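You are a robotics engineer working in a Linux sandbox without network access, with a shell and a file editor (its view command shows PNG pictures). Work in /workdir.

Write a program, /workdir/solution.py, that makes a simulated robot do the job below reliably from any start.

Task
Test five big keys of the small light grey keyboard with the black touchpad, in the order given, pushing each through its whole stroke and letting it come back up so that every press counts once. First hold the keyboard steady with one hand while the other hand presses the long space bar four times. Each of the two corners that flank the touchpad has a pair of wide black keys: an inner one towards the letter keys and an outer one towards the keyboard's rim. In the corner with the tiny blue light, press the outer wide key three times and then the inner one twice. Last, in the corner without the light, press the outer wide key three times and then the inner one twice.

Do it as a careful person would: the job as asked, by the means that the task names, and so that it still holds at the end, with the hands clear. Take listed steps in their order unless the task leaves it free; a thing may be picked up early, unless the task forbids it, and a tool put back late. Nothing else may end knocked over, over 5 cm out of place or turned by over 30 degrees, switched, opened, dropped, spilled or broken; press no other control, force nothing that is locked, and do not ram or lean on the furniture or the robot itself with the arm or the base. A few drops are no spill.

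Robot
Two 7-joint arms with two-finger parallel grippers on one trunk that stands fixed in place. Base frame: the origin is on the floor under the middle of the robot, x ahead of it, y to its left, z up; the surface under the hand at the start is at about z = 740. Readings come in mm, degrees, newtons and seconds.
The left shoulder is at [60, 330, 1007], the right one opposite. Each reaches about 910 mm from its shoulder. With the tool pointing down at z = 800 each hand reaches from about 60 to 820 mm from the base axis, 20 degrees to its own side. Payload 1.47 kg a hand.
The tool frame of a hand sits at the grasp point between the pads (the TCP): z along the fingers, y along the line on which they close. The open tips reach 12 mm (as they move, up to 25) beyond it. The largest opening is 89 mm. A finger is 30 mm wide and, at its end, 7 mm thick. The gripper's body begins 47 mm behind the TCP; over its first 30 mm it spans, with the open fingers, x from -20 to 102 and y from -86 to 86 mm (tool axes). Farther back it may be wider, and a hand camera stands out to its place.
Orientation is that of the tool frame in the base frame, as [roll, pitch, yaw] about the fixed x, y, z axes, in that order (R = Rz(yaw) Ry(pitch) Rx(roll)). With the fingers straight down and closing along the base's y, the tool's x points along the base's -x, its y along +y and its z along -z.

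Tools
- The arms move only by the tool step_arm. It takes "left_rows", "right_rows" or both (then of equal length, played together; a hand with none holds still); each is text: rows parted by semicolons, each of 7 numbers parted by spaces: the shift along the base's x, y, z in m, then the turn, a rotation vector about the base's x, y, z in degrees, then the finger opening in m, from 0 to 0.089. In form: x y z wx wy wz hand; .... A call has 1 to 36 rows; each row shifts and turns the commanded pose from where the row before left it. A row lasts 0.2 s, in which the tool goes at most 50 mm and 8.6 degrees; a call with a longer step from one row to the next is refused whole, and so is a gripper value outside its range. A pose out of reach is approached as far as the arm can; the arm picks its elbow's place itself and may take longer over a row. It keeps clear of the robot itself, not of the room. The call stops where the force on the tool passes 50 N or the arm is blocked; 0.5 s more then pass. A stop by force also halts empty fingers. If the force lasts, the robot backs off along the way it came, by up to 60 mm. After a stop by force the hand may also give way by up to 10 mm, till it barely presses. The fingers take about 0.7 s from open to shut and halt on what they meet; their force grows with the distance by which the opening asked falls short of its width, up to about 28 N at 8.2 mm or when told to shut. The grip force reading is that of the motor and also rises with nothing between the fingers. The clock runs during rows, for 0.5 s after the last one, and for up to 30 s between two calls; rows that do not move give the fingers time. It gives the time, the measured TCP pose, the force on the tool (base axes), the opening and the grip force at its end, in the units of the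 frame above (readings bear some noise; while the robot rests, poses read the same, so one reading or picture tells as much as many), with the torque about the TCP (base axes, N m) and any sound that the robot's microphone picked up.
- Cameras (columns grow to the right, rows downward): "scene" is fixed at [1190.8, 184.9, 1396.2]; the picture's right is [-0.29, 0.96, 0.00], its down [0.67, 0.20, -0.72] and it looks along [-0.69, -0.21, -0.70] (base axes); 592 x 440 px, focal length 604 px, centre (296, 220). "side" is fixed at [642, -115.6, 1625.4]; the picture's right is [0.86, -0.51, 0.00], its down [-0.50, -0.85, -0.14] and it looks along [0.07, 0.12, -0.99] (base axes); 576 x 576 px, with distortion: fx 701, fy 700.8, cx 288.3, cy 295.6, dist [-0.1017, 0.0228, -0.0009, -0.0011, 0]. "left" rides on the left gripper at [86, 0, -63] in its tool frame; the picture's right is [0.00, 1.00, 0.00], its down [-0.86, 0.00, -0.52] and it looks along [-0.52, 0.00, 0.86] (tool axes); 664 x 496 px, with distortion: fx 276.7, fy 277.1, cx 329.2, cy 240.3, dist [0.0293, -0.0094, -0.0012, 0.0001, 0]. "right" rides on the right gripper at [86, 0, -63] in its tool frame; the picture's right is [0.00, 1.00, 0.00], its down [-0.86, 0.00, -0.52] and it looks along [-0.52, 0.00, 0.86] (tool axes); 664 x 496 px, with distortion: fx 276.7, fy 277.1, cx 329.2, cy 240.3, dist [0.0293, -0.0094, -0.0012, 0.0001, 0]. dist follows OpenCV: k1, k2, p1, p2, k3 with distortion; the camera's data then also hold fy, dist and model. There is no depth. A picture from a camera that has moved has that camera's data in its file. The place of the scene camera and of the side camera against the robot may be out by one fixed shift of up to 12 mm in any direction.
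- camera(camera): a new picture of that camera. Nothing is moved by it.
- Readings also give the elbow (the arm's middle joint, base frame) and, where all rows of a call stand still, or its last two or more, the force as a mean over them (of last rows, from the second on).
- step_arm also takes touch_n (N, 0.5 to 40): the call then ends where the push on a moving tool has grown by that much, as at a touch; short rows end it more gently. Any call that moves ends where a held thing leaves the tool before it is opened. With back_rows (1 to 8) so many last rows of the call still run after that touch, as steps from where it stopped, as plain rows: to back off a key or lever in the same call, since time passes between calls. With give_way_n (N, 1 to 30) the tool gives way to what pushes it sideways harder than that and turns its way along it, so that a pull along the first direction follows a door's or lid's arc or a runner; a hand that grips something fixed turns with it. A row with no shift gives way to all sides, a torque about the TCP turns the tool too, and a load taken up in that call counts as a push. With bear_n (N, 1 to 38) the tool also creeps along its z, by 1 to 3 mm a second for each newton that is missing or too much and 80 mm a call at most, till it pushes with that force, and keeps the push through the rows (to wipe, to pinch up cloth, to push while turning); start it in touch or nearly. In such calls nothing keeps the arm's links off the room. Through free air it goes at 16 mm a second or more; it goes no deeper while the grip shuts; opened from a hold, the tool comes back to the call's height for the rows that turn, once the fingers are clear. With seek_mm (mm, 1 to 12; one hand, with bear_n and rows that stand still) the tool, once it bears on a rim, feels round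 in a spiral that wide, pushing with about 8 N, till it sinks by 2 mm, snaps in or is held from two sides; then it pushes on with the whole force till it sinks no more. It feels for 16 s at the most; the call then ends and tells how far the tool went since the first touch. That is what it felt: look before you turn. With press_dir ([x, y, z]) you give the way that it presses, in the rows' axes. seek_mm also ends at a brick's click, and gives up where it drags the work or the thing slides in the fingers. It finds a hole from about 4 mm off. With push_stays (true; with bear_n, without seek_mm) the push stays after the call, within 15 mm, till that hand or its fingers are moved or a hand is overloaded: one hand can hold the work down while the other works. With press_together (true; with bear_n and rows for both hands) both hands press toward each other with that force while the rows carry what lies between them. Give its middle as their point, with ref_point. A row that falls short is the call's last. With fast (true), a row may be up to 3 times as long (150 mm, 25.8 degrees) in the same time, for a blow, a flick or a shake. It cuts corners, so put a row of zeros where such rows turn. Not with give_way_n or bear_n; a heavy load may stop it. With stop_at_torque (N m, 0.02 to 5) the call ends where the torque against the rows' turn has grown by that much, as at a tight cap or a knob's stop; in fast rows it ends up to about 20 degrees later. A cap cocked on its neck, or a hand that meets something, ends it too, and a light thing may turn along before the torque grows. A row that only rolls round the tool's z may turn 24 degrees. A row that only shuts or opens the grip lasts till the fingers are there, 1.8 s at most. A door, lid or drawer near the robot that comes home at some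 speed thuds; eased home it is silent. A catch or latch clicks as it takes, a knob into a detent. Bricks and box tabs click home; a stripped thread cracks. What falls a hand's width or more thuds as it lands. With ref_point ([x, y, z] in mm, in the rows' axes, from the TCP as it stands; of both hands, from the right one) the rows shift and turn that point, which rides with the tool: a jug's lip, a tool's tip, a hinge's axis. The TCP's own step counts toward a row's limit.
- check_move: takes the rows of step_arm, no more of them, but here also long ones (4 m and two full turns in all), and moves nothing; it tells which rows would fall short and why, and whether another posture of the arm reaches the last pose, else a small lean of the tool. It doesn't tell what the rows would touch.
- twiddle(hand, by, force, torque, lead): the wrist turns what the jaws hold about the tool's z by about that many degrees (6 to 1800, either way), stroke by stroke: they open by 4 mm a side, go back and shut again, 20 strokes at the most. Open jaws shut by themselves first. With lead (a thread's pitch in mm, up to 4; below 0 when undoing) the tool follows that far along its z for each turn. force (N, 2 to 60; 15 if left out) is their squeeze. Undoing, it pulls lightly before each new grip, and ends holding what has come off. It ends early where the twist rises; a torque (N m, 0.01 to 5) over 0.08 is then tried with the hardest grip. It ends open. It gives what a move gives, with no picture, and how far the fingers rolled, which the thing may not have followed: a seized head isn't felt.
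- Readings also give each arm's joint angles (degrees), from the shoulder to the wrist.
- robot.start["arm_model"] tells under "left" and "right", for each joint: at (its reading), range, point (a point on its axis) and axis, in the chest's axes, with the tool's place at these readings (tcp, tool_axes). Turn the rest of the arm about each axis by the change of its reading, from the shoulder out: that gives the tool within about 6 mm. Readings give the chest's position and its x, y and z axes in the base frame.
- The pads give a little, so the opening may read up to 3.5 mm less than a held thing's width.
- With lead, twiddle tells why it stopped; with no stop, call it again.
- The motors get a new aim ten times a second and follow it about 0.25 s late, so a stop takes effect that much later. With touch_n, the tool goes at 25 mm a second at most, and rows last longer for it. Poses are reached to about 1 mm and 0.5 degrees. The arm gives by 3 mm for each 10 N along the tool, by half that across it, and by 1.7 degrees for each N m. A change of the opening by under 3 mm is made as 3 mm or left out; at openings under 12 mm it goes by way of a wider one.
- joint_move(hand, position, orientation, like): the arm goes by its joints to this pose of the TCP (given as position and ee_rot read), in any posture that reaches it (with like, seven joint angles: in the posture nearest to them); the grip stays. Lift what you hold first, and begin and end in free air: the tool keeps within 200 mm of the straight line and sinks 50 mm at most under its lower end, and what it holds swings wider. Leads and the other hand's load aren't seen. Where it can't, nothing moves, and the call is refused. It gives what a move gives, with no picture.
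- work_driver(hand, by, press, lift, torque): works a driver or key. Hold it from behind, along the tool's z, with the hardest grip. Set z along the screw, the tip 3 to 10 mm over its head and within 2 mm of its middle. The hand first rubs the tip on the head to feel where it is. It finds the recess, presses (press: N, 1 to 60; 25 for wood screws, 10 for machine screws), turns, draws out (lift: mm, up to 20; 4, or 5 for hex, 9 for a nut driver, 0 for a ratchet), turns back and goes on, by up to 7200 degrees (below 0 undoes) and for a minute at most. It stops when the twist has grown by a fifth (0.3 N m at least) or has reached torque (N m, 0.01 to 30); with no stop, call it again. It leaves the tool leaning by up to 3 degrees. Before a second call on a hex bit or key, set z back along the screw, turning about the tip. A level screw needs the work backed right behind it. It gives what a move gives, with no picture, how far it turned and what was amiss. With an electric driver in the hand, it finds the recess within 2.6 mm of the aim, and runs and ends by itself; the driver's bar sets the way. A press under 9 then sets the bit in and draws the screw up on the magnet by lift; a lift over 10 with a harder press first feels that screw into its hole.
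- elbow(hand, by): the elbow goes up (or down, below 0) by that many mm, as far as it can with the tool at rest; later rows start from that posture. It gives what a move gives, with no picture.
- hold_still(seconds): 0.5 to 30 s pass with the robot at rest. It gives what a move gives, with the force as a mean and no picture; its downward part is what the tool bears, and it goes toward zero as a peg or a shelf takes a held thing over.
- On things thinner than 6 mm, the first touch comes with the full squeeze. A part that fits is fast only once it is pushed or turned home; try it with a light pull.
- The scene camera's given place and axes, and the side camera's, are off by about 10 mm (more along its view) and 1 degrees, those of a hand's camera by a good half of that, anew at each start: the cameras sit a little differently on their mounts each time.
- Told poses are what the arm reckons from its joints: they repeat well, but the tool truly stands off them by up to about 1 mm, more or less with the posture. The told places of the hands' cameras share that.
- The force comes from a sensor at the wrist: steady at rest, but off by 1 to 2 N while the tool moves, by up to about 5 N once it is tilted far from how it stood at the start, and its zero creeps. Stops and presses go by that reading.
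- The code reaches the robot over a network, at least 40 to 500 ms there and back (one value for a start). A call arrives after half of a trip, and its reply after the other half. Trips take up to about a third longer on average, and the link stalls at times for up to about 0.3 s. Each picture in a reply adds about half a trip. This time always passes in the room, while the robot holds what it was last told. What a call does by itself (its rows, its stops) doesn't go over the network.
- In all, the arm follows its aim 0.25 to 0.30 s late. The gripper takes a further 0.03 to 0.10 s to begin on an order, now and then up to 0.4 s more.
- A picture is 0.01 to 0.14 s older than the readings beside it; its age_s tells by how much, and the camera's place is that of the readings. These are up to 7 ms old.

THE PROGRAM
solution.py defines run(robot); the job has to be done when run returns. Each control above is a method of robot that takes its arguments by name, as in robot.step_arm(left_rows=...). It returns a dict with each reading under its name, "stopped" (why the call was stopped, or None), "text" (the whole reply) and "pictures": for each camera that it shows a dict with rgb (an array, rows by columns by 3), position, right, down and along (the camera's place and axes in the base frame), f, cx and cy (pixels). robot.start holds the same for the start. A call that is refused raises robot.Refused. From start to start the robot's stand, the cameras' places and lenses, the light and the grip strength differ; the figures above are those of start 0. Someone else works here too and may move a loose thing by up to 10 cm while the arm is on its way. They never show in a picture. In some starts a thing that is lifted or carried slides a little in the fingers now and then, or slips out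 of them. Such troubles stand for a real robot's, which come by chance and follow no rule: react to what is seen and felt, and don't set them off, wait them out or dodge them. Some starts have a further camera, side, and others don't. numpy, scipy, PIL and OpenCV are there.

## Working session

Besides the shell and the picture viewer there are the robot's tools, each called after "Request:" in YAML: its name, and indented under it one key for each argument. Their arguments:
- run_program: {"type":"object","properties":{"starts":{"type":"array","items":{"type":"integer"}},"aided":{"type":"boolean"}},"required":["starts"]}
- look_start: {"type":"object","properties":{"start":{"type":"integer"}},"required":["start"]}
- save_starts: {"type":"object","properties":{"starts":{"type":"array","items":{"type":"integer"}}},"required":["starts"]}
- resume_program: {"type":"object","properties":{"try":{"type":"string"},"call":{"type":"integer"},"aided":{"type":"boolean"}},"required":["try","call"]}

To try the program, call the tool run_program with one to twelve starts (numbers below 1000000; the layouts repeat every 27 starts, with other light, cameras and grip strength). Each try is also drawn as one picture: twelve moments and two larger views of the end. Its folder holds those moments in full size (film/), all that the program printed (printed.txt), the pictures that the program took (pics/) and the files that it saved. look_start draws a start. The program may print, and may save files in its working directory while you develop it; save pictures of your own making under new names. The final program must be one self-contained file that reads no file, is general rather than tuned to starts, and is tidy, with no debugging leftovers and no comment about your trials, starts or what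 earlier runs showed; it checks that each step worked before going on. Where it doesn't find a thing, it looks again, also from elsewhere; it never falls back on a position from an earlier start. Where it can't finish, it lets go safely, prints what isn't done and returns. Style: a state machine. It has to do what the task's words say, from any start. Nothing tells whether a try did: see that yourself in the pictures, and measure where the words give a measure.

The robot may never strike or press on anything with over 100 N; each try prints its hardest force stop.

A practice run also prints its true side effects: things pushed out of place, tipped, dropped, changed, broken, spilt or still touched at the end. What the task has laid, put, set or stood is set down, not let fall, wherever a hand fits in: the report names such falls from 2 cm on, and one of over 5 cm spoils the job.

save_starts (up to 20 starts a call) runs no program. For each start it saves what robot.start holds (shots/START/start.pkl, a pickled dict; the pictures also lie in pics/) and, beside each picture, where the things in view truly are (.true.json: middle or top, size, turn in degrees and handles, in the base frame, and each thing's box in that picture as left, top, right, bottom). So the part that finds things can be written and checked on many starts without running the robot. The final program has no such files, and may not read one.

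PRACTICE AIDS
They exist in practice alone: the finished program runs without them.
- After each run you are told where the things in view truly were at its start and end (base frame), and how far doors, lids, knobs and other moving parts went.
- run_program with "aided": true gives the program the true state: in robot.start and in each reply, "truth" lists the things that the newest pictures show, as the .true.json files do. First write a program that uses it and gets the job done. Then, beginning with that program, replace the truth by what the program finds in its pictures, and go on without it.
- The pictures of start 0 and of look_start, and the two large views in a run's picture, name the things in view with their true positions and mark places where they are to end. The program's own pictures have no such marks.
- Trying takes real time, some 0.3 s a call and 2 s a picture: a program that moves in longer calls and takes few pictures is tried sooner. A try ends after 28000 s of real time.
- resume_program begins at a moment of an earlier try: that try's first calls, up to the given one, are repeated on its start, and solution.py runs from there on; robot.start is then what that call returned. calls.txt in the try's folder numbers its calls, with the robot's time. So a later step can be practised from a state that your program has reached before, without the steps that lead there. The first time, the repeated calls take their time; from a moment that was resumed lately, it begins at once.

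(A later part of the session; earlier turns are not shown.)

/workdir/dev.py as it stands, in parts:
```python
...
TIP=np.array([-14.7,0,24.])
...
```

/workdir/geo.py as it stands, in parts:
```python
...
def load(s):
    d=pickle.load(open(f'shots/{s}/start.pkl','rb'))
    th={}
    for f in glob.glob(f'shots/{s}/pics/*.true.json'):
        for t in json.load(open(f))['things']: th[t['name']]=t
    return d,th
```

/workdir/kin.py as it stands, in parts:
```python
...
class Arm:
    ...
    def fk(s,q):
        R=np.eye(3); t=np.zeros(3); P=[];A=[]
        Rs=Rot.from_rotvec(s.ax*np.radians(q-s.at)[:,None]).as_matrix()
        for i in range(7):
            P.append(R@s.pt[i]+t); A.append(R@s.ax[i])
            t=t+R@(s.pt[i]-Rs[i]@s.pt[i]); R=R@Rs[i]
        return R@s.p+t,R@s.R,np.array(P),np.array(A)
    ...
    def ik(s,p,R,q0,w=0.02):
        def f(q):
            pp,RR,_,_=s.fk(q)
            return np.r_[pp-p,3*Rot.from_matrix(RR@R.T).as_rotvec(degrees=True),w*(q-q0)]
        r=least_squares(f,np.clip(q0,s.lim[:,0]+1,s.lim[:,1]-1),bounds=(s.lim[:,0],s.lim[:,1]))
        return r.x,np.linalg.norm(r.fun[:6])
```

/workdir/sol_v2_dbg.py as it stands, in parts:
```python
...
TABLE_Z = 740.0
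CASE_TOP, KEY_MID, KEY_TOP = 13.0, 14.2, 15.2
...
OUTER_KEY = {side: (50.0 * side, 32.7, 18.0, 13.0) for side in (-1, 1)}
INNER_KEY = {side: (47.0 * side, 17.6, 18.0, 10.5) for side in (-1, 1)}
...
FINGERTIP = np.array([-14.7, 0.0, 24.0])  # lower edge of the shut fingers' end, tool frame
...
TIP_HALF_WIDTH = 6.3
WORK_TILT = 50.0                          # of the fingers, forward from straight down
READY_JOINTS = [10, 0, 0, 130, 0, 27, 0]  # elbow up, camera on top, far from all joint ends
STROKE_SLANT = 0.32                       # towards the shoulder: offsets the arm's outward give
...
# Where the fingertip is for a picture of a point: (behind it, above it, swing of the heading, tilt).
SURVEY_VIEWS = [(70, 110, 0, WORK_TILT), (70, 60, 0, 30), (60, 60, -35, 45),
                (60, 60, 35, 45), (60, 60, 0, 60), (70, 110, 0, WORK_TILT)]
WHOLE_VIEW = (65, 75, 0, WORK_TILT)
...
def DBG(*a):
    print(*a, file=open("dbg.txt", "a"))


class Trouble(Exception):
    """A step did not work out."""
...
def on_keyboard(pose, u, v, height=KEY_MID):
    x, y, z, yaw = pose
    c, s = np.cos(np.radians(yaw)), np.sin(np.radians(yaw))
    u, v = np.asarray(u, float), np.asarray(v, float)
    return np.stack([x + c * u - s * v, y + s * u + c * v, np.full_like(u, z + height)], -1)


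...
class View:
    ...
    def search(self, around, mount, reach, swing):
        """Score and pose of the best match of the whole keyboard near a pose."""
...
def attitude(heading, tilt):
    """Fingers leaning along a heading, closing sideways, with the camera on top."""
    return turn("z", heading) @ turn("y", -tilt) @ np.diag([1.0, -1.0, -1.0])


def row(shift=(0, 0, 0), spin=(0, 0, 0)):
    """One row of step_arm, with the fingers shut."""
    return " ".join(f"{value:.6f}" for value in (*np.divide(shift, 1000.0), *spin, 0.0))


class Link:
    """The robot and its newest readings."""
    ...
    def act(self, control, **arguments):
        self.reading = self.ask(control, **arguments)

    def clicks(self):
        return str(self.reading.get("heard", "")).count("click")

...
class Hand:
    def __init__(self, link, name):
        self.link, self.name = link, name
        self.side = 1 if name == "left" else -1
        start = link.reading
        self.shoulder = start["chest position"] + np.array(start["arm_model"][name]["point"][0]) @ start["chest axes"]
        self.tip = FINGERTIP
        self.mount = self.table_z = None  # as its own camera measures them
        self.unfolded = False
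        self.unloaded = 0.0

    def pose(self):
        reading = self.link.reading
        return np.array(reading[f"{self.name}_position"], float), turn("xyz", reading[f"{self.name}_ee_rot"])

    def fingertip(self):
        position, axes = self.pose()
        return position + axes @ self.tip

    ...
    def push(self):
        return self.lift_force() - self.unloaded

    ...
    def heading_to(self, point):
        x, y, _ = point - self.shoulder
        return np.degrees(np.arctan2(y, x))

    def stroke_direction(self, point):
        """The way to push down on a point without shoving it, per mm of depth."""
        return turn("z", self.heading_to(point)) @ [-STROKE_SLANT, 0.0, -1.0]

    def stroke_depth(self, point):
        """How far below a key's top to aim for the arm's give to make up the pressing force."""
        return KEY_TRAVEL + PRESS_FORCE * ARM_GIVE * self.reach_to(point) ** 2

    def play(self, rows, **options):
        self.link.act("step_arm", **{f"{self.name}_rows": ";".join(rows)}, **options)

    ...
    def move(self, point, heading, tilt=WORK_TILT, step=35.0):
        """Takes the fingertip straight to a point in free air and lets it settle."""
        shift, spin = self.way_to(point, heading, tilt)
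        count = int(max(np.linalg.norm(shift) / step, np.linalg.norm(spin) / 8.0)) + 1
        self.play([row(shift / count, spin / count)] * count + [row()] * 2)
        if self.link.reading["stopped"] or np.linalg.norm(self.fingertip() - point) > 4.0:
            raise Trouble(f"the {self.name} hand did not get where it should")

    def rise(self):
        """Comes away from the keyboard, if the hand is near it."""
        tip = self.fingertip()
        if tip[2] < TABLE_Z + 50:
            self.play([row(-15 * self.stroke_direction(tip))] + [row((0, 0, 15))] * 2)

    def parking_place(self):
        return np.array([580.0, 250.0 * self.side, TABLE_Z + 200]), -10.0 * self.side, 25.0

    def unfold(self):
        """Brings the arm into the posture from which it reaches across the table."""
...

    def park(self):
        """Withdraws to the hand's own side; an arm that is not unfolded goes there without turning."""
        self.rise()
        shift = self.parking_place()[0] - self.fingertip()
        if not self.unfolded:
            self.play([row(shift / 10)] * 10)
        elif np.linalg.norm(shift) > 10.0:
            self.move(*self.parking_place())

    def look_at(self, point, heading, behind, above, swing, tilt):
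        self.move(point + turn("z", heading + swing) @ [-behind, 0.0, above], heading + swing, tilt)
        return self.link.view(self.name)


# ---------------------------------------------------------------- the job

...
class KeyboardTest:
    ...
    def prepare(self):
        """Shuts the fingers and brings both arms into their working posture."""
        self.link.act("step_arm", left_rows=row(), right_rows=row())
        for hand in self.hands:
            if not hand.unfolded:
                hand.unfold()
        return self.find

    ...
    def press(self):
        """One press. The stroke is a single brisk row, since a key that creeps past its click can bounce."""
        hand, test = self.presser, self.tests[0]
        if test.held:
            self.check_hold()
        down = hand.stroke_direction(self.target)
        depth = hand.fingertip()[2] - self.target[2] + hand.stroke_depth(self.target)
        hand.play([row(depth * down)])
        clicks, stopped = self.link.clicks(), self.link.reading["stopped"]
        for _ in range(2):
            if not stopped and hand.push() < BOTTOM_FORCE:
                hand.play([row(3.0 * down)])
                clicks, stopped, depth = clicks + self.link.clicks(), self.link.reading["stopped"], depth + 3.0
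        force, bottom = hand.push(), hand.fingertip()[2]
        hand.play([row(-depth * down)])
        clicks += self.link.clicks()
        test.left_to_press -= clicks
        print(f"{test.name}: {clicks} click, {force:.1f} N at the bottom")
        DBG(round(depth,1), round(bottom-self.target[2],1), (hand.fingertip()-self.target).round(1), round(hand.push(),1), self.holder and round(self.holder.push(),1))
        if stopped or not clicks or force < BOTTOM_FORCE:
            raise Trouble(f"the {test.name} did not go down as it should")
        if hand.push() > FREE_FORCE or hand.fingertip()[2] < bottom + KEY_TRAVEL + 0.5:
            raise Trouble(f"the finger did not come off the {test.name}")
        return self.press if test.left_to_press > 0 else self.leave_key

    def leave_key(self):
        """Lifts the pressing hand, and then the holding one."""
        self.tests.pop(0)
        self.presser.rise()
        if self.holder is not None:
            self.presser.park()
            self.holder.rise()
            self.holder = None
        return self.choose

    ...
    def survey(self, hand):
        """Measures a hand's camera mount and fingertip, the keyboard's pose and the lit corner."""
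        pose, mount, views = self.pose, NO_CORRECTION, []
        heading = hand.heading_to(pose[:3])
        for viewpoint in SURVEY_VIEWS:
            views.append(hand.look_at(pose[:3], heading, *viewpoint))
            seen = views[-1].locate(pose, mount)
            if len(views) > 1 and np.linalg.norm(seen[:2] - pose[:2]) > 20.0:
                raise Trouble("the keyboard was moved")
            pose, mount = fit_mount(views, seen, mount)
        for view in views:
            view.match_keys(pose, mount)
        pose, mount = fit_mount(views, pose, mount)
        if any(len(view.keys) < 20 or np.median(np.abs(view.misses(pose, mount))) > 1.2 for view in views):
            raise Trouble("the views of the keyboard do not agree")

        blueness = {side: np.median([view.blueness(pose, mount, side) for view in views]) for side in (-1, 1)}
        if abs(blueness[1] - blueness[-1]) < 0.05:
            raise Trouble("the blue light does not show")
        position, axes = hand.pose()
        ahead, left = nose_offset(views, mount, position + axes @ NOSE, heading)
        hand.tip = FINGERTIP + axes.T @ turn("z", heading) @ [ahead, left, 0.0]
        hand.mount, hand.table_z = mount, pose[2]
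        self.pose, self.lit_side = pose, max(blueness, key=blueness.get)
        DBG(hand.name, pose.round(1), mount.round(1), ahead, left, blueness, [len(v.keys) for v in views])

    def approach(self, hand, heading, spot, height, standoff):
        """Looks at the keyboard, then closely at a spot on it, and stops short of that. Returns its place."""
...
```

Request:
resume_program:
  try: "015_start101"
  call: 80

```text
start 101: the program ran to its end; ended at 118 s after 6 calls; force stops 0; side effects: none; picture: runs/016_start101/film.png
truly, at the start (base frame, mm): mini keyboard middle [704.0, -47.0, 746.0], turned -124.0 degrees; space key middle [672.0, -26.0, 754.0], slid to -0.0 (shut 0.0, open 1.0); play key middle [759.0, -24.0, 754.0], slid to -0.0 (shut 0.0, open 1.0); stop key middle [745.0, -18.0, 754.0], slid to -0.0 (shut 0.0, open 1.0); copy key middle [703.0, -107.0, 754.0], slid to -0.0 (shut 0.0, open 1.0); mute key middle [692.0, -96.0, 754.0], slid to -0.0 (shut 0.0, open 1.0); memory stick middle [515.0, -382.0, 775.0], turned -90.0 degrees; usb hub middle [515.0, -410.0, 749.0], turned -90.0 degrees; fn key middle [688.0, -2.0, 754.0], slid to -0.0 (shut 0.0, open 1.0); alt key middle [696.0, 9.0, 754.0], slid to -0.0 (shut 0.0, open 1.0); ctrl key middle [704.0, 21.0, 754.0], slid to -0.0 (shut 0.0, open 1.0); del key middle [657.0, -49.0, 754.0], slid to -0.0 (shut 0.0, open 1.0); letter c key middle [703.0, 1.0, 754.0], slid to -0.0 (shut 0.0, open 1.0); letter v key middle [696.0, -8.0, 754.0], slid to -0.0 (shut 0.0, open 1.0); letter x key middle [709.0, 10.0, 754.0], slid to -0.0 (shut 0.0, open 1.0); letter b key middle [690.0, -17.0, 754.0], slid to -0.0 (shut 0.0, open 1.0)
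truly, at the end (base frame, mm): mini keyboard middle [705.0, -47.0, 746.0], turned -124.0 degrees; space key middle [673.0, -25.0, 754.0], slid to -0.0 (shut 0.0, open 1.0); play key middle [760.0, -23.0, 754.0], slid to -0.0 (shut 0.0, open 1.0); stop key middle [746.0, -18.0, 754.0], slid to -0.0 (shut 0.0, open 1.0); copy key middle [704.0, -106.0, 754.0], slid to -0.0 (shut 0.0, open 1.0); mute key middle [693.0, -96.0, 754.0], slid to -0.0 (shut 0.0, open 1.0); function three key middle [734.0, -30.0, 754.0], slid to -0.0 (shut 0.0, open 1.0); three key middle [727.0, -15.0, 754.0], slid to -0.0 (shut 0.0, open 1.0); two key middle [734.0, -5.0, 754.0], slid to -0.0 (shut 0.0, open 1.0); function two key middle [744.0, -36.0, 754.0], slid to -0.0 (shut 0.0, open 1.0); four key middle [721.0, -24.0, 754.0], slid to -0.0 (shut 0.0, open 1.0); letter e key middle [719.0, -9.0, 754.0], slid to -0.0 (shut 0.0, open 1.0); letter w key middle [726.0, 0.0, 754.0], slid to -0.0 (shut 0.0, open 1.0); letter r key middle [713.0, -18.0, 754.0], slid to -0.0 (shut 0.0, open 1.0); one key middle [740.0, 4.0, 754.0], slid to -0.0 (shut 0.0, open 1.0); five key middle [715.0, -33.0, 754.0], slid to -0.0 (shut 0.0, open 1.0)
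truly, parts that move: space key slides from 0 (shut) to 1 (open) mm: -0 at the start, -0 to 1 on the way, -0 at the end; play key slides from 0 (shut) to 1 (open) mm: -0 at the start, -0 to 1 on the way, -0 at the end; stop key slides from 0 (shut) to 1 (open) mm: -0 at the start, -0 to 1 on the way, -0 at the end; copy key slides from 0 (shut) to 1 (open) mm: -0 at the start, -0 to -0 on the way, -0 at the end; mute key slides from 0 (shut) to 1 (open) mm: -0 at the start, -0 to -0 on the way, -0 at the end; fn key slides from 0 (shut) to 1 (open) mm: -0 at the start, -0 to -0 on the way, -0 at the end; alt key slides from 0 (shut) to 1 (open) mm: -0 at the start, -0 to -0 on the way, -0 at the end; ctrl key slides from 0 (shut) to 1 (open) mm: -0 at the start, -0 to -0 on the way, -0 at the end
clock: 111.6
left_position: [583.1, 248.4, 967.3]
left_ee_rot: [179.9, -25.4, -10.0]
left_ft_force: [-0.2, 0.1, 0.1]
left_torque: [-0.03, -0.02, -0.03]
left_grip_width: 0.0
left_finger_force: 22.4
left_joint angles: [9.7, -3.4, -1.0, 130.5, 1.3, 27.5, -2.3]
left_elbow: [95.1, 325.0, 1302.8]
right_position: [736.8, -20.7, 784.9]
right_ee_rot: [179.8, -50.1, 24.8]
right_ft_force: [-0.4, -1.5, 0.4]
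right_torque: [0.13, 0.02, 0.14]
right_grip_width: 0.0
right_finger_force: 22.2
right_joint angles: [33.0, 55.6, -4.4, 72.5, 136.0, -3.1, -129.6]
right_elbow: [289.8, -185.9, 1130.1]
right joints allow a turn about the tool's z of: [350.0, -130.0]
chest position: [-0.1, -0.1, 1006.8]
chest axes: [[1.0, 0.0, 0.0], [0.0, 1.0, 0.0], [0.0, 0.0, 1.0]]
down None click [744.3 -18.6 753.7] [-0.1, -1.5, 9.4] [35.5, 55.6, -8.6, 74.0, 139.0, -0.3, -129.9] [284.9, -179.0, 1129.8] 112.6
up None None [744.9 -16.8 757.4] [-0.4, -1.4, 0.3] [33.3, 55.6, -4.8, 72.7, 135.1, -3.0, -128.4] [289.0, -185.1, 1129.0] 113.6
down None click [744.4 -16.9 754. ] [0.9, -1.5, 9.0] [34.6, 55.7, -7.5, 73.2, 141.1, -0.9, -132.7] [287.2, -182.0, 1128.9] 114.6
up None None [745.1 -16.6 757.7] [-0.1, -1.4, 0.2] [32.3, 55.7, -3.6, 71.9, 137.2, -3.7, -131.5] [291.0, -188.2, 1129.0] 115.5
down None click [744.4 -17.9 753.9] [0.1, -1.5, 9.7] [34.9, 55.7, -7.9, 73.5, 140.2, -0.7, -131.6] [287.2, -181.2, 1129.0] 116.5
up None None [744.9 -17.  757.7] [-0.3, -1.2, 0.2] [32.6, 55.6, -4.0, 72.3, 136.4, -3.3, -130.3] [291.2, -186.9, 1128.9] 117.5
```

```bash
cd /workdir && cp sol_v2_dbg.py solution.py && cat dev.py | head -40; ls shots | head -50 | tr '\n' ' '; cat > t8.py <<'E'
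import pickle, numpy as np
from kin import *
import importlib.util,sys
import sol_v2_dbg as S
st=pickle.load(open('shots/0/start.pkl','rb'))
print(st['arm_model']['right']['range'])
for h in ('right',):
    arm=Arm(st,h)
    sh=arm.pt[0]; print(sh, arm.pt.round(0), arm.p)
    for reach in (560,620,680,740,800,850):
        out=[]
        for tilt in (20,25,30,35,40,45,50,60,70):
            heading=25
            point=np.array([sh[0]+reach*np.cos(np.radians(heading)),sh[1]+reach*np.sin(np.radians(heading)),755])
            R=S.attitude(heading,tilt); p=point-R@S.FINGERTIP
            q,e=arm.ik(p,R,np.array([25,40,0,80,0,20,0.]))
            out.append(f"{tilt}:j4={q[3]:.0f},j6={q[5]:.0f}"+("!" if e>1 else ""))
        print(reach,' '.join(out))
E
python3 t8.py
```

```text
import numpy as np, pickle
from scipy.spatial.transform import Rotation as Rot
np.set_printoptions(precision=2,suppress=True,linewidth=160)
def rot(ax,a): return Rot.from_euler(ax,a,degrees=True).as_matrix()
def att(az,tilt,roll=0): return rot('z',az)@rot('y',-tilt)@np.diag([1.,-1,-1])@rot('z',roll)
def pose(r,h): return np.array(r[h+'_position'],float), Rot.from_euler('xyz',r[h+'_ee_rot'],degrees=True).as_matrix()
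def row(d,w,g): return ' '.join('%.6f'%v for v in list(np.asarray(d)/1000)+list(w)+[g])
def rows(p0,R0,p1,R1,grip=0,mm=40,deg=8,still=0):
    w=Rot.from_matrix(R1@R0.T).as_rotvec(degrees=True); d=p1-p0
    n=max(1,int(np.ceil(max(np.linalg.norm(d)/mm,np.linalg.norm(w)/deg))))
    return [row(d/n,w/n,grip)]*n+[row([0,0,0],[0,0,0],grip)]*still
class Bot:
    def __init__(s,robot): s.robot=robot; s.r=robot.start
    def pose(s,h): return pose(s.r,h)
    def step(s,h,rr,**k):
        s.r=s.robot.step_arm(**{h+'_rows':';'.join(rr)},**k)
        odd=[l for l in s.r['text'].split('\n') if not any(l.startswith(x) for x in ('left_','right_','clock','chest','left joints','right joints'))]
        if odd: print('  !',odd)
        return s.r
    def go(s,h,p,R,mm=40,still=0,**k):
        p0,R0=s.pose(h)
        return s.step(h,rows(p0,R0,np.array(p,float),R,0,mm,8,still),**k)
    def shift(s,h,d,n=1,still=3,**k):
        return s.step(h,[row(np.array(d)/n,[0,0,0],0)]*n+[row([0,0,0],[0,0,0],0)]*still,**k)
    def flip(s,h):
        sg=1 if h=='left' else -1
        return s.step(h,[row([0,0,0],[0,0,sg*180/22],0)]*22)
    def F(s,h): return np.array(s.r.get(h+'_mean force',s.r[h+'_ft_force']))
    def cam(s,c): return s.robot.camera(camera=c)['pictures'][c]
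TIP=np.array([-14.7,0,24.])
def kb_truth(r):
    t=r['truth']
    if isinstance(t,dict): t=t.get('things',t)
    k=[x for x in t if x['name']=='mini keyboard'][0]
    return np.array(k['centre'][:2]+[0.]),k['yaw']
def kbpt(c,yaw,u,v,z): return c+rot('z',yaw)@np.array([u,v,z])
0 1 10 11 12 13 14 15 16 17 18 19 2 20 21 22 23 24 25 26 27 28 29 3 30 31 32 33 34 35 36 37 38 39 4 5 6 7 8 9 [[-175.0, 175.0], [-116.0, 118.0], [-175.0, 175.0], [-3.0, 181.0], [-175.0, 175.0], [-95.0, 178.0], [-175.0, 175.0]]
[  60.03 -330.01 1006.9 ] [[  60. -330. 1007.]
 [  60. -330. 1007.]
 [ 112. -437. 1275.]
 [ 161. -418. 1273.]
 [ 474. -276. 1202.]
 [ 474. -276. 1202.]
 [ 540. -238. 1104.]] [ 539.65 -238.21  954.7 ]
560 20:j4=125,j6=9 25:j4=129,j6=1 30:j4=133,j6=-8 35:j4=121,j6=10 40:j4=125,j6=23 45:j4=140,j6=-36 50:j4=141,j6=-46 60:j4=140,j6=-64 70:j4=137,j6=-80
620 20:j4=110,j6=16 25:j4=115,j6=7 30:j4=119,j6=-2 35:j4=123,j6=-11 40:j4=126,j6=-20 45:j4=128,j6=-29 50:j4=129,j6=-38 60:j4=129,j6=-55 70:j4=126,j6=-70
680 20:j4=94,j6=23 25:j4=99,j6=14 30:j4=104,j6=5 35:j4=108,j6=-4 40:j4=111,j6=-13 45:j4=114,j6=-21 50:j4=115,j6=-30 60:j4=116,j6=-47 70:j4=113,j6=-61
740 20:j4=72,j6=33 25:j4=80,j6=23 30:j4=86,j6=14 35:j4=91,j6=4 40:j4=95,j6=-5 45:j4=98,j6=-13 50:j4=100,j6=-22 60:j4=101,j6=-38 70:j4=99,j6=-52
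800 20:j4=24,j6=55 25:j4=50,j6=37 30:j4=61,j6=25 35:j4=69,j6=15 40:j4=74,j6=6 45:j4=78,j6=-3 50:j4=81,j6=-12 60:j4=83,j6=-28 70:j4=81,j6=-42
850 20:j4=23,j6=45! 25:j4=23,j6=43! 30:j4=23,j6=40! 35:j4=30,j6=33 40:j4=47,j6=19 45:j4=55,j6=8 50:j4=60,j6=-1 60:j4=63,j6=-17 70:j4=61,j6=-31
```

```bash
cd /workdir && cat sol_v2_dbg.py | sed '/^def run(robot):/,$d' > solution.py && cat >> solution.py <<'E'
def run(robot):
    import pickle
    link = Link(robot)
    hand = Hand.__new__(Hand)
    hand.link, hand.name, hand.side, hand.tip = link, "right", -1, FINGERTIP
    hand.shoulder = np.array([60., -330, 1007])
    tip = hand.fingertip()
    down = hand.stroke_direction(tip)
    home = np.array([744.6, -17.5, 758.4])
    log = []
    for k in range(120):
        t0 = link.reading["clock"]; q0 = np.array(link.reading["right_joint angles"])
        depth = hand.fingertip()[2] - 755.7 + 10.7
        hand.play([row(depth * down)])
        r = link.reading; a = dict(r); a.pop("pictures", None); n = link.clicks()
        hand.play([row(-depth * down)])
        b = dict(link.reading); b.pop("pictures", None); n += link.clicks()
        log.append((depth, a, b))
        if a["stopped"] or b["stopped"] or n != 1:
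            print(k, n, a["stopped"], b["stopped"], a["right_ft_force"], q0, a["right_joint angles"], b["right_joint angles"], round(a["clock"] - t0, 1))
        if np.linalg.norm(hand.fingertip() - home) > 2.5:
            hand.move(home + (0, 0, 5), 24.6, step=4.0); hand.move(home, 24.6, step=4.0)
    print(link.reading["right_joint angles"])
    pickle.dump(log, open("log.pkl", "wb"))
E
```

```text
(no output)
```

Request:
resume_program:
  try: "015_start101"
  call: 80

```text
start 101: the program ran to its end; ended at 430 s after 288 calls; force stops 24, the hardest at 50 N; side effects: none; picture: runs/017_start101/film.png
truly, at the start (base frame, mm): mini keyboard middle [704.0, -47.0, 746.0], turned -124.0 degrees; space key middle [672.0, -26.0, 754.0], slid to -0.0 (shut 0.0, open 1.0); play key middle [759.0, -24.0, 754.0], slid to -0.0 (shut 0.0, open 1.0); stop key middle [745.0, -18.0, 754.0], slid to -0.0 (shut 0.0, open 1.0); copy key middle [703.0, -107.0, 754.0], slid to -0.0 (shut 0.0, open 1.0); mute key middle [692.0, -96.0, 754.0], slid to -0.0 (shut 0.0, open 1.0); memory stick middle [515.0, -382.0, 775.0], turned -90.0 degrees; usb hub middle [515.0, -410.0, 749.0], turned -90.0 degrees; fn key middle [688.0, -2.0, 754.0], slid to -0.0 (shut 0.0, open 1.0); alt key middle [696.0, 9.0, 754.0], slid to -0.0 (shut 0.0, open 1.0); ctrl key middle [704.0, 21.0, 754.0], slid to -0.0 (shut 0.0, open 1.0); del key middle [657.0, -49.0, 754.0], slid to -0.0 (shut 0.0, open 1.0); letter c key middle [703.0, 1.0, 754.0], slid to -0.0 (shut 0.0, open 1.0); letter v key middle [696.0, -8.0, 754.0], slid to -0.0 (shut 0.0, open 1.0); letter x key middle [709.0, 10.0, 754.0], slid to -0.0 (shut 0.0, open 1.0); letter b key middle [690.0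, -17.0, 754.0], slid to -0.0 (shut 0.0, open 1.0)
truly, at the end (base frame, mm): mini keyboard middle [705.0, -46.0, 746.0], turned -122.0 degrees; space key middle [672.0, -26.0, 754.0], slid to -0.0 (shut 0.0, open 1.0); play key middle [759.0, -22.0, 754.0], slid to -0.0 (shut 0.0, open 1.0); stop key middle [745.0, -16.0, 754.0], slid to -0.0 (shut 0.0, open 1.0); copy key middle [705.0, -106.0, 754.0], slid to -0.0 (shut 0.0, open 1.0); mute key middle [694.0, -95.0, 754.0], slid to -0.0 (shut 0.0, open 1.0); function three key middle [733.0, -28.0, 754.0], slid to -0.0 (shut 0.0, open 1.0); three key middle [726.0, -14.0, 754.0], slid to -0.0 (shut 0.0, open 1.0); function two key middle [743.0, -35.0, 754.0], slid to -0.0 (shut 0.0, open 1.0); four key middle [720.0, -23.0, 754.0], slid to -0.0 (shut 0.0, open 1.0); two key middle [732.0, -4.0, 754.0], slid to -0.0 (shut 0.0, open 1.0); letter e key middle [718.0, -8.0, 754.0], slid to -0.0 (shut 0.0, open 1.0); letter r key middle [712.0, -18.0, 754.0], slid to -0.0 (shut 0.0, open 1.0); five key middle [714.0, -32.0, 754.0], slid to -0.0 (shut 0.0, open 1.0); function one key middle [753.0, -41.0, 754.0], slid to -0.0 (shut 0.0, open 1.0); letter w key middle [724.0, 1.0, 754.0], slid to -0.0 (shut 0.0, open 1.0)
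truly, parts that move: space key slides from 0 (shut) to 1 (open) mm: -0 at the start, -0 to -0 on the way, -0 at the end; play key slides from 0 (shut) to 1 (open) mm: -0 at the start, -0 to -0 on the way, -0 at the end; stop key slides from 0 (shut) to 1 (open) mm: -0 at the start, -0 to 1 on the way, -0 at the end; copy key slides from 0 (shut) to 1 (open) mm: -0 at the start, -0 to -0 on the way, -0 at the end; mute key slides from 0 (shut) to 1 (open) mm: -0 at the start, -0 to -0 on the way, -0 at the end; fn key slides from 0 (shut) to 1 (open) mm: -0 at the start, -0 to -0 on the way, -0 at the end; alt key slides from 0 (shut) to 1 (open) mm: -0 at the start, -0 to -0 on the way, -0 at the end; ctrl key slides from 0 (shut) to 1 (open) mm: -0 at the start, -0 to -0 on the way, -0 at the end
.2] [42.5, 56.0, -17.2, 77.8, 125.9, 3.6, -109.9] [40.7, 54.8, -14.1, 77.5, 120.4, 1.7, -106.6] 1.1
89 3 stopped in row 1 (right hand): the force on the tool passed its limit at 50 N (the readings are from after the stop); the commanded pose is now the measured one None [-0.2, -0.5, 1.5] [  42.6   55.7  -17.    78.   124.3    3.4 -108.5] [43.2, 56.0, -18.0, 78.3, 125.9, 4.2, -109.3] [41.5, 54.8, -15.2, 77.9, 120.5, 2.2, -105.9] 1.1
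94 2 stopped in row 1 (right hand): the force on the tool passed its limit at 50 N (the readings are from after the stop); the commanded pose is now the measured one None [0.1, -1.8, 1.7] [  42.8   55.7  -17.2   78.1  124.     3.4 -107.9] [43.5, 56.0, -18.3, 78.3, 125.8, 4.2, -109.0] [41.7, 54.9, -15.3, 77.9, 120.2, 2.2, -105.4] 1.2
98 3 stopped in row 1 (right hand): the force on the tool passed its limit at 50 N (the readings are from after the stop); the commanded pose is now the measured one None [-0.1, -1.1, 1.8] [  43.9   55.8  -18.8   78.7  124.     4.3 -106.9] [44.3, 56.1, -19.7, 78.9, 125.6, 5.1, -107.8] [42.8, 55.1, -17.1, 78.4, 120.2, 3.3, -104.3] 1.2
101 3 stopped in row 1 (right hand): the force on the tool passed its limit at 50 N (the readings are from after the stop); the commanded pose is now the measured one None [0.4, -0.9, 1.8] [  44.3   56.1  -19.4   78.7  123.1    4.6 -105.5] [45.1, 56.4, -20.5, 78.9, 125.2, 5.3, -106.7] [43.5, 55.2, -17.9, 78.6, 119.7, 3.6, -103.2] 1.1
109 3 stopped in row 1 (right hand): the force on the tool passed its limit at 50 N (the readings are from after the stop); the commanded pose is now the measured one None [-0.5, -0.9, 1.0] [  44.9   56.   -20.2   79.   122.9    5.  -104.8] [45.7, 56.4, -21.3, 79.2, 125.1, 5.8, -106.0] [43.9, 55.2, -18.5, 78.8, 118.9, 3.8, -101.9] 1.1
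117 3 stopped in row 1 (right hand): the force on the tool passed its limit at 50 N (the readings are from after the stop); the commanded pose is now the measured one None [-0.4, -0.6, 2.0] [  45.6   56.2  -21.1   79.3  123.1    5.5 -104.2] [46.1, 56.6, -21.9, 79.4, 124.7, 6.1, -105.2] [44.7, 55.4, -19.7, 79.1, 119.4, 4.5, -101.7] 1.1
118 3 stopped in row 1 (right hand): the force on the tool passed its limit at 50 N (the readings are from after the stop); the commanded pose is now the measured one None [-0.4, -1.6, 2.2] [  45.9   56.3  -21.4   79.2  123.2    5.6 -104.1] [46.2, 56.7, -22.2, 79.3, 124.5, 6.2, -104.9] [45.0, 55.4, -20.0, 79.2, 119.4, 4.6, -101.5] 1.1
[46.0, 56.4, -21.7, 79.3, 122.6, 5.8, -103.3]
```

```bash
cd /workdir && cat sol_v2_dbg.py | sed '/^def run(robot):/,$d' > base.txt && cp base.txt solution.py && cat >> solution.py <<'E'
def run(robot):
    import pickle
    link = Link(robot)
    hand = Hand.__new__(Hand)
    hand.link, hand.name, hand.side, hand.tip = link, "right", -1, FINGERTIP
    hand.shoulder = np.array([60., -330, 1007])
    tip = hand.fingertip()
    down = hand.stroke_direction(tip)
    top = np.array([743.9, -17.6, 754.9])
    log = []
    def sweep(tag, tilt, cases, n):
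        for s, depth in cases:
            stops = dbl = miss = 0; F = []
            for k in range(n):
                if k == 0 or stopped or np.linalg.norm(hand.fingertip() - (top - s * down)) > 1.5:
                    try: hand.move(top - s * down, 24.6, tilt, step=4.0)
                    except Trouble as e: print(e)
                s0 = hand.fingertip()[2] - top[2]
                hand.play([row(depth * down)])
                a = dict(link.reading); a.pop("pictures", None); c = link.clicks(); zb = hand.fingertip()[2]
                stopped = bool(a["stopped"])
                hand.play([row(-(4 if stopped else depth) * down)])
                c += link.clicks()
                stops += stopped; dbl += c > 1 and not stopped; miss += c == 0
                if not stopped: F.append((a["right_ft_force"][2], zb))
                log.append((tag, s, s0, depth, stopped, c, a["right_ft_force"][2], zb))
            print(tag, s, depth, "stops", stops, "dbl", dbl, "miss", miss, np.round(np.mean(F, 0), 1) if F else "", link.reading["right_joint angles"])
    sweep("flip", 50, [(1, 11), (2, 12), (3, 13), (4, 14), (5, 15), (6, 16)], 8)
    for tilt in (50, 62):
        hand.move(top + (-30, -14, 120), 24.6, tilt)
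        p, R = hand.pose()
        link.act("joint_move", hand="right", position=p.tolist(), orientation=Rotation.from_matrix(R).as_euler("xyz", degrees=True).tolist(), like=[25, 35, 0, 100, 0, -20, 0])
        hand.move(top - 12 * down, 24.6, tilt)
        sweep(f"norm{tilt}", tilt, [(1, 11), (2, 12), (3, 13), (4, 14), (5, 15), (6, 16), (8, 18), (10, 20)], 8)
    pickle.dump(log, open("log.pkl", "wb"))
E
```

```text
(no output)
```

Request:
resume_program:
  try: "015_start101"
  call: 80

```text
start 101: the program ran to its end; ended at 517 s after 385 calls; force stops 3, the hardest at 50 N; side effects: none; picture: runs/018_start101/film.png
truly, at the start (base frame, mm): mini keyboard middle [704.0, -47.0, 746.0], turned -124.0 degrees; space key middle [672.0, -26.0, 754.0], slid to -0.0 (shut 0.0, open 1.0); play key middle [759.0, -24.0, 754.0], slid to -0.0 (shut 0.0, open 1.0); stop key middle [745.0, -18.0, 754.0], slid to -0.0 (shut 0.0, open 1.0); copy key middle [703.0, -107.0, 754.0], slid to -0.0 (shut 0.0, open 1.0); mute key middle [692.0, -96.0, 754.0], slid to -0.0 (shut 0.0, open 1.0); memory stick middle [515.0, -382.0, 775.0], turned -90.0 degrees; usb hub middle [515.0, -410.0, 749.0], turned -90.0 degrees; fn key middle [688.0, -2.0, 754.0], slid to -0.0 (shut 0.0, open 1.0); alt key middle [696.0, 9.0, 754.0], slid to -0.0 (shut 0.0, open 1.0); ctrl key middle [704.0, 21.0, 754.0], slid to -0.0 (shut 0.0, open 1.0); del key middle [657.0, -49.0, 754.0], slid to -0.0 (shut 0.0, open 1.0); letter c key middle [703.0, 1.0, 754.0], slid to -0.0 (shut 0.0, open 1.0); letter v key middle [696.0, -8.0, 754.0], slid to -0.0 (shut 0.0, open 1.0); letter x key middle [709.0, 10.0, 754.0], slid to -0.0 (shut 0.0, open 1.0); letter b key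 middle [690.0, -17.0, 754.0], slid to -0.0 (shut 0.0, open 1.0)
truly, at the end (base frame, mm): mini keyboard middle [714.0, -43.0, 746.0], turned -124.0 degrees; space key middle [682.0, -22.0, 754.0], slid to -0.0 (shut 0.0, open 1.0); play key middle [768.0, -20.0, 754.0], slid to -0.0 (shut 0.0, open 1.0); stop key middle [754.0, -14.0, 754.0], slid to -0.0 (shut 0.0, open 1.0); copy key middle [713.0, -103.0, 754.0], slid to -0.0 (shut 0.0, open 1.0); mute key middle [702.0, -92.0, 754.0], slid to -0.0 (shut 0.0, open 1.0); four key middle [730.0, -20.0, 754.0], slid to -0.0 (shut 0.0, open 1.0); function three key middle [743.0, -26.0, 754.0], slid to -0.0 (shut 0.0, open 1.0); three key middle [736.0, -11.0, 754.0], slid to -0.0 (shut 0.0, open 1.0); five key middle [723.0, -29.0, 754.0], slid to -0.0 (shut 0.0, open 1.0); letter r key middle [722.0, -15.0, 754.0], slid to -0.0 (shut 0.0, open 1.0); letter e key middle [728.0, -5.0, 754.0], slid to -0.0 (shut 0.0, open 1.0); letter t key middle [715.0, -24.0, 754.0], slid to -0.0 (shut 0.0, open 1.0); function two key middle [752.0, -32.0, 754.0], slid to -0.0 (shut 0.0, open 1.0); two key middle [742.0, -1.0, 754.0], slid to -0.0 (shut 0.0, open 1.0); six key middle [717.0, -39.0, 754.0], slid to -0.0 (shut 0.0, open 1.0)
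truly, parts that move: space key slides from 0 (shut) to 1 (open) mm: -0 at the start, -0 to -0 on the way, -0 at the end; play key slides from 0 (shut) to 1 (open) mm: -0 at the start, -0 to -0 on the way, -0 at the end; stop key slides from 0 (shut) to 1 (open) mm: -0 at the start, -0 to 1 on the way, -0 at the end; copy key slides from 0 (shut) to 1 (open) mm: -0 at the start, -0 to -0 on the way, -0 at the end; mute key slides from 0 (shut) to 1 (open) mm: -0 at the start, -0 to -0 on the way, -0 at the end; fn key slides from 0 (shut) to 1 (open) mm: -0 at the start, -0 to -0 on the way, -0 at the end; alt key slides from 0 (shut) to 1 (open) mm: -0 at the start, -0 to -0 on the way, -0 at the end; ctrl key slides from 0 (shut) to 1 (open) mm: -0 at the start, -0 to -0 on the way, -0 at the end
flip 1 11 stops 0 dbl 0 miss 0 [  9.1 753.9] [32.4, 55.6, -3.6, 72.7, 134.5, -3.2, -128.4]
flip 2 12 stops 1 dbl 0 miss 0 [  8.4 753.9] [33.9, 55.5, -5.5, 73.3, 133.5, -2.4, -126.2]
flip 3 13 stops 1 dbl 0 miss 0 [  8.9 753.9] [34.9, 55.2, -6.7, 74.1, 131.3, -1.7, -123.0]
flip 4 14 stops 0 dbl 0 miss 0 [  9.2 753.9] [35.3, 55.5, -7.2, 74.0, 130.4, -2.0, -121.3]
flip 5 15 stops 0 dbl 0 miss 0 [  9.5 753.9] [34.6, 55.2, -6.1, 74.1, 129.8, -2.1, -121.8]
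flip 6 16 stops 0 dbl 0 miss 0 [  9.5 753.9] [35.8, 55.0, -7.6, 74.9, 127.6, -1.3, -118.4]
norm50 1 11 stops 0 dbl 0 miss 0 [  8.9 754.1] [21.5, 53.4, 6.9, 96.2, 13.0, -19.8, -15.9]
norm50 2 12 stops 0 dbl 0 miss 0 [  8.9 754.1] [21.5, 53.4, 6.7, 96.0, 12.3, -19.9, -15.2]
norm50 3 13 stops 0 dbl 0 miss 0 [  9.2 754.2] [21.4, 53.3, 6.5, 96.2, 11.5, -19.8, -14.4]
norm50 4 14 stops 1 dbl 0 miss 0 [  8.7 754.1] [21.9, 53.4, 6.0, 95.9, 11.1, -19.6, -13.7]
norm50 5 15 stops 0 dbl 0 miss 0 [  8.6 754.1] [22.0, 52.9, 5.7, 96.5, 10.5, -19.6, -12.9]
norm50 6 16 stops 0 dbl 0 miss 0 [  8.1 754.1] [22.0, 52.9, 5.4, 96.1, 9.9, -19.3, -12.2]
norm50 8 18 stops 0 dbl 0 miss 0 [  9.9 754. ] [22.3, 52.8, 4.9, 96.1, 9.4, -19.0, -11.4]
norm50 10 20 stops 0 dbl 6 miss 0 [  9.2 753.8] [22.5, 52.5, 4.5, 96.0, 8.8, -18.8, -10.7]
norm62 1 11 stops 0 dbl 6 miss 0 [  7.5 753.8] [17.9, 59.5, 10.3, 97.7, 4.8, -39.0, -12.3]
norm62 2 12 stops 0 dbl 5 miss 0 [  7.7 753.7] [18.2, 59.3, 9.9, 97.8, 4.7, -38.8, -11.8]
norm62 3 13 stops 0 dbl 5 miss 0 [  7.8 753.9] [17.6, 59.2, 10.1, 97.7, 3.2, -38.6, -10.9]
norm62 4 14 stops 0 dbl 6 miss 0 [  8.6 753.8] [17.8, 59.1, 10.8, 97.7, 5.3, -38.7, -12.8]
norm62 5 15 stops 0 dbl 2 miss 0 [  8.2 753.7] [17.9, 59.0, 10.3, 97.8, 4.8, -38.7, -12.1]
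norm62 6 16 stops 0 dbl 6 miss 0 [  8.9 753.8] [18.3, 58.9, 9.8, 97.8, 4.6, -38.6, -11.5]
norm62 8 18 stops 0 dbl 3 miss 0 [  8.8 753.9] [17.2, 58.7, 10.9, 97.8, 4.0, -38.1, -12.3]
norm62 10 20 stops 0 dbl 5 miss 0 [  9.1 753.9] [18.4, 58.5, 9.8, 97.6, 5.0, -37.9, -11.7]
```

```bash
cd /workdir && python3 - <<'E'
import pickle, numpy as np, re, collections
np.set_printoptions(precision=1,suppress=True,linewidth=160)
L=pickle.load(open('runs/017_start101/log.pkl','rb'))
print(collections.Counter(re.search(r'at (\d+) N',a['stopped']).group(1) for d,a,b in L if a['stopped']))
from dev import *
def tip(r):
    p,R=pose(r,'right'); return p+R@TIP
prev=None
out=[]
for k,(d,a,b) in enumerate(L):
    out.append((round(d,1),bool(a['stopped'])))
for lo in np.arange(11,16,0.4):
    s=[x[1] for x in out if lo<=x[0]<lo+0.4]
    if s: print(round(lo,1),len(s),sum(s))
for d,a,b in [x for x in L if x[1]['stopped']][:3]+L[:2]:
    print(round(d,1),a.get('heard'),'|',b.get('heard'),tip(a),a['right_ft_force'],tip(b))
print([x for x in L if x[1]['stopped']][0][1]['text'][:330])
L=pickle.load(open('runs/018_start101/log.pkl','rb'))
for x in L:
    if x[4]: print(x)
E
grep -h -o "passed its limit at [0-9]* N" runs/012*/printed.txt | sort | uniq -c; ls runs | tr '\n' ' '
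```

```text
Counter({'50': 24})
11.4 1 0
11.8 3 0
12.2 31 3
12.6 36 11
13.0 22 5
13.4 18 2
13.8 7 2
14.2 2 1
12.8 click, click | None [743.82 -17.37 754.74] [-0.2, -0.5, 1.9] [747.58 -16.18 767.23]
12.8 click, click | None [743.25 -16.92 754.34] [0.5, -0.4, 2.6] [747.39 -16.19 766.91]
13.4 click, click | None [743.95 -17.81 754.46] [-0.3, 0.0, 2.6] [748.24 -16.5  767.44]
13.2 click | None [744.3  -18.61 753.74] [-0.1, -1.5, 9.4] [744.95 -16.83 757.41]
12.4 click | None [743.97 -17.43 754.04] [-0.9, -1.8, 8.7] [744.99 -16.51 758.13]
clock: 124.7
left_position: [583.1, 248.5, 967.4]
left_ee_rot: [179.9, -25.4, -10.0]
left_ft_force: [-0.4, -0.1, 0.0]
left_torque: [0.0, -0.06, 0.01]
left_grip_width: 0.0
left_finger_force: 22.3
left_joint angles: [9.7, -3.4, -1.0, 130.5, 1.3, 27.5, -2.3]
left_elbow: [95.1, 325.0, 1302.8]
right_position: [735.6, -21.1, 781.4]
ri
('flip', 2, np.float64(1.6123380396442144), 12, True, 2, 1.9, np.float64(754.6753028776754))
('flip', 3, np.float64(3.327881110655312), 13, True, 3, 2.1, np.float64(754.5436228141582))
('norm50', 4, np.float64(3.812244053674135), 14, True, 2, 2.2, np.float64(754.9122440536742))
003_start0 004_start0 005_start0 006_start0 006_start1 006_start2 007_start0 007_start1 008_start0 008_start1 009_start0 009_start1 009_start2 010_start0 010_start1 010_start2 011_start0 011_start1 011_start2 012_start3 012_start4 012_start5 013_start11 013_start26 013_start3 013_start6 013_start7 014_start12 014_start13 014_start14 015_start100 015_start101 015_start102 015_start103 015_start104 015_start105 016_start101 017_start101 018_start101 
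```

```bash
cd /workdir && cat > t9.py <<'E'
import pickle, numpy as np
from kin import *
import sol_v2_dbg as S
st=pickle.load(open('shots/0/start.pkl','rb'))
arm=Arm(st,'right'); sh=arm.pt[0]
def planar(reach,z,tilt):
    heading=10
    point=np.array([sh[0]+reach*np.cos(np.radians(heading)),sh[1]+reach*np.sin(np.radians(heading)),z])
    R=S.attitude(heading,tilt); p=point-R@S.FINGERTIP
    def q_(x): return np.array([heading,x[0],0,x[1],0,x[2],0.])
    def f(x):
        pp,RR,_,_=arm.fk(q_(x)); return np.r_[pp-p,3*Rot.from_matrix(RR@R.T).as_rotvec(degrees=True)]
    r=least_squares(f,[30,90,-10.]); return r.x,np.linalg.norm(r.fun)
for tag,z,back,tilts in (('park',940,0,(45,50,55,60,65)),('view110',850,70,(50,55,60)),('view60',800,60,(35,40,45,50,60,70)),('key',755,0,(50,55,60))):
  print(tag)
  for reach in ((500,550,600) if tag=='park' else (650,750,800,850,880,900)):
    print(' ',reach,' | '.join(f"{t}: {planar(reach-back,z,t)[0].round(0)}"+('!' if planar(reach-back,z,t)[1]>8 else '') for t in tilts))
E
python3 t9.py; python3 - <<'E'
import pickle, numpy as np
L=pickle.load(open('/workdir/runs/018_start101/log.pkl','rb'))
for tag in ('flip','norm50'):
    print(tag,[(round(x[2],1),'S') if x[4] else round(x[2],1) for x in L if x[0]==tag].__repr__().replace('np.float64',''))
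E
```

```text
park
  500 45: [-12. 153.  -6.] | 50: [-11. 157. -15.] | 55: [ -9. 159. -25.] | 60: [ -5. 161. -36.] | 65: [ -1. 163. -47.]
  550 45: [ -3. 143.  -5.] | 50: [ -2. 147. -15.] | 55: [ -0. 150. -24.] | 60: [  3. 152. -34.] | 65: [  6. 153. -44.]
  600 45: [  5. 133.  -4.] | 50: [  6. 136. -13.] | 55: [  8. 139. -22.] | 60: [ 10. 141. -31.] | 65: [ 13. 143. -41.]
view110
  650 50: [ 18. 142. -29.] | 55: [ 21. 143. -39.] | 60: [ 24. 144. -48.]
  750 50: [ 30. 119. -20.] | 55: [ 32. 121. -28.] | 60: [ 35. 122. -37.]
  800 50: [ 37. 107. -14.] | 55: [ 39. 109. -23.] | 60: [ 41. 110. -31.]
  850 50: [45. 92. -7.] | 55: [ 46.  95. -16.] | 60: [ 48.  97. -24.]
  880 50: [50. 82. -3.] | 55: [ 51.  85. -11.] | 60: [ 52.  87. -20.]
  900 50: [55. 75.  1.] | 55: [55. 78. -8.] | 60: [ 56.  80. -16.]
view60
  650 35: [ 23. 131.  -8.] | 40: [ 24. 134. -17.] | 45: [ 25. 136. -27.] | 50: [ 28. 138. -36.] | 60: [ 35. 139. -54.] | 70: [ 45. 136. -71.]
  750 35: [ 36. 107.   2.] | 40: [ 36. 110.  -7.] | 45: [ 37. 113. -16.] | 50: [ 39. 115. -24.] | 60: [ 44. 117. -41.] | 70: [ 51. 116. -57.]
  800 35: [44. 92.  9.] | 40: [44. 97. -0.] | 45: [ 44. 100.  -9.] | 50: [ 45. 103. -18.] | 60: [ 49. 105. -34.] | 70: [ 56. 104. -49.]
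  850 35: [54. 74. 17.] | 40: [53. 80.  7.] | 45: [52. 84. -2.] | 50: [ 53.  88. -10.] | 60: [ 56.  91. -27.] | 70: [ 62.  90. -42.]
  880 35: [61. 60. 23.] | 40: [59. 68. 13.] | 45: [58. 73.  4.] | 50: [58. 77. -5.] | 60: [ 61.  81. -22.] | 70: [ 66.  80. -36.]
  900 35: [69. 47. 29.] | 40: [65. 57. 18.] | 45: [63. 64.  8.] | 50: [63. 69. -1.] | 60: [ 65.  73. -18.] | 70: [ 70.  72. -32.]
key
  650 50: [ 42. 122. -34.] | 55: [ 45. 123. -43.] | 60: [ 48. 123. -51.]
  750 50: [ 53.  97. -20.] | 55: [ 55.  98. -28.] | 60: [ 58.  99. -36.]
  800 50: [ 61.  81. -12.] | 55: [ 62.  83. -20.] | 60: [ 64.  83. -28.]
  850 50: [72. 60. -1.] | 55: [ 72.  62. -10.] | 60: [ 74.  63. -17.]
  880 50: [84. 35. 11.] | 55: [83. 42.  0.] | 60: [84. 44. -8.]
  900 50: [91. 23. 15.]! | 55: [93. 23.  9.]! | 60: [95. 23.  2.]!
flip [(1.1), (0.6), (0.3), (1.0), (0.8), (0.8), (0.4), (0.9), (1.9), (2.1), (2.5), (1.5), (1.9), ((1.6), 'S'), (3.0), (2.9), (3.2), (2.8), (2.8), (2.8), (2.6), ((3.3), 'S'), (3.6), (3.8), (3.2), (4.5), (4.3), (4.1), (4.1), (3.7), (3.9), (4.0), (5.9), (4.8), (4.8), (5.3), (5.3), (5.1), (5.1), (5.1), (6.0), (6.3), (6.3), (6.4), (6.6), (6.2), (6.5), (5.9)]
norm50 [(1.0), (0.7), (0.8), (0.9), (0.6), (1.2), (0.7), (0.6), (2.4), (1.8), (1.7), (2.0), (1.8), (1.5), (2.0), (1.7), (3.5), (3.0), (2.7), (2.8), (3.0), (2.6), (2.7), (3.4), (4.8), (4.0), (4.0), (4.0), (4.7), (4.0), (4.3), ((3.8), 'S'), (5.1), (5.3), (5.2), (4.9), (5.0), (4.7), (5.1), (5.0), (7.1), (6.6), (6.6), (6.9), (6.6), (6.3), (5.2), (5.5), (7.4), (7.1), (7.1), (7.4), (7.4), (7.3), (7.1), (7.6), (10.1), (9.8), (9.8), (9.5), (9.3), (10.2), (9.3), (9.9)]
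```

```bash
cd /workdir && python3 - <<'E'
s=open('sol_v2_dbg.py').read()
def rep(a,b):
    global s
    assert s.count(a)==1,(a,s.count(a))
    s=s.replace(a,b)
rep('READY_JOINTS = [10, 0, 0, 130, 0, 27, 0]  # elbow up, camera on top, far from all joint ends',
    'READY_JOINTS = [10, 3, 0, 147, 0, -24, 0]  # elbow up, camera on top, wrist bent upwards')
rep('''SURVEY_VIEWS = [(70, 110, 0, WORK_TILT), (70, 60, 0, 30), (60, 60, -35, 45),
                (60, 60, 35, 45), (60, 60, 0, 60), (70, 110, 0, WORK_TILT)]''',
'''SURVEY_VIEWS = [(70, 110, 0, WORK_TILT), (70, 60, 0, 38), (70, 60, 0, 65),
                (60, 60, -35, 55), (60, 60, 35, 55), (70, 110, 0, WORK_TILT)]''')
rep('''        self.unfolded = False
        self.unloaded''','''        self.unloaded''')
a=s.index('    def parking_place(self):'); b=s.index('    def look_at(self')
s=s[:a]+'''    def park(self):
        """Withdraws to the hand's own side, into the posture from which it reaches across the table."""
        self.rise()
        point, axes = np.array([620.0, 250.0 * self.side, TABLE_Z + 200]), attitude(-10.0 * self.side, 55.0)
        shift = point - self.fingertip()
        if np.linalg.norm(shift) > 10.0:
            self.play([row(shift / 10)] * 10)
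        if np.abs(np.subtract(self.link.reading[f"{self.name}_joint angles"], READY_JOINTS)).max() > 10.0:
            self.link.act("joint_move", hand=self.name, position=(point - axes @ self.tip).tolist(),
                          orientation=Rotation.from_matrix(axes).as_euler("xyz", degrees=True).tolist(),
                          like=READY_JOINTS)
        if np.linalg.norm(self.fingertip() - point) > 10.0:
            raise Trouble(f"the {self.name} hand did not get to its parking place")

'''+s[b:]
rep('''        for hand in self.hands:
            if not hand.unfolded:
                hand.unfold()
''','''        for hand in self.hands:
            hand.park()
''')
rep('''            self.holder.rise()
            self.holder = None''','''            self.holder.park()
            self.holder = None''')
rep('''DBG(round(depth,1),''','''DBG(np.round(self.link.reading[hand.name+"_joint angles"]), round(depth,1),''')
rep('''        DBG(hand.name, pose.round(1), mount.round(1),''','''        DBG(np.round(self.link.reading[hand.name+"_joint angles"]), hand.name, pose.round(1), mount.round(1),''')
open('sol_v3_dbg.py','w').write(s)
open('base.txt','w').write(s[:s.index('def run(robot):')])
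E
cp base.txt solution.py && cat >> solution.py <<'E'
import pickle
rng = np.random.default_rng(1)
class Exp(KeyboardTest):
    def choose(self):
        self.log = []
        try:
            for name, keys, free, sign in (("stop", INNER_KEY, -1, 1), ("copy", OUTER_KEY, 1, -1)):
                u, v, _, _ = keys[self.lit_side * sign]
                hand = self.hands[1]
                for block in range(12):
                    self.block(hand, name, u, v, free)
                hand.park()
        finally:
            pickle.dump(self.log, open("log.pkl", "wb"))
        return None

    def block(self, hand, name, u, v, free):
        heading = hand.heading_to(on_keyboard(self.pose, u, v))
        overhang = TIP_HALF_WIDTH * abs(np.cos(np.radians(heading - self.pose[3])))
        place = self.approach(hand, heading, (u, v + 0.35 * overhang * free), KEY_TOP, 3.0)
        down = hand.stroke_direction(place)
        top = place[2]
        for k in range(25):
            mode = "A" if k == 0 else rng.choice(["A", "A", "B", "C"])
            s0 = hand.fingertip()[2] - top
            tip0 = hand.fingertip()
            full = hand.stroke_depth(place)
            depth = s0 + (full if mode != "C" else 0.7 * full)
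            hand.play([row(depth * down)] if mode != "B" else [row(0.6 * depth * down), row(0.4 * depth * down)])
            a = dict(self.link.reading); c1 = self.link.clicks(); zb = hand.fingertip()[2]; F = hand.push()
            stopped = a["stopped"]
            if not stopped and k == 0:
                top = zb + 1.0
            s1 = rng.uniform(0.5, 6.0)
            if stopped:
                hand.play([row(-4 * down)]); c2 = self.link.clicks()
                hand.move(place - (top + s1 - place[2]) * down, heading, step=4.0)
            else:
                hand.play([row(-(depth + top + s1 - tip0[2]) * down)]); c2 = self.link.clicks()
            self.log.append(dict(name=name, mode=mode, z0=tip0[2], top=top, depth=depth, stopped=stopped, c1=c1, c2=c2, F=F, zb=zb, tip0=tip0, place=place, q=a["right_joint angles"], pose=self.pose.copy()))
        hand.rise()

def run(robot):
    Exp(robot).run()
E
```

```text
(no output)
```

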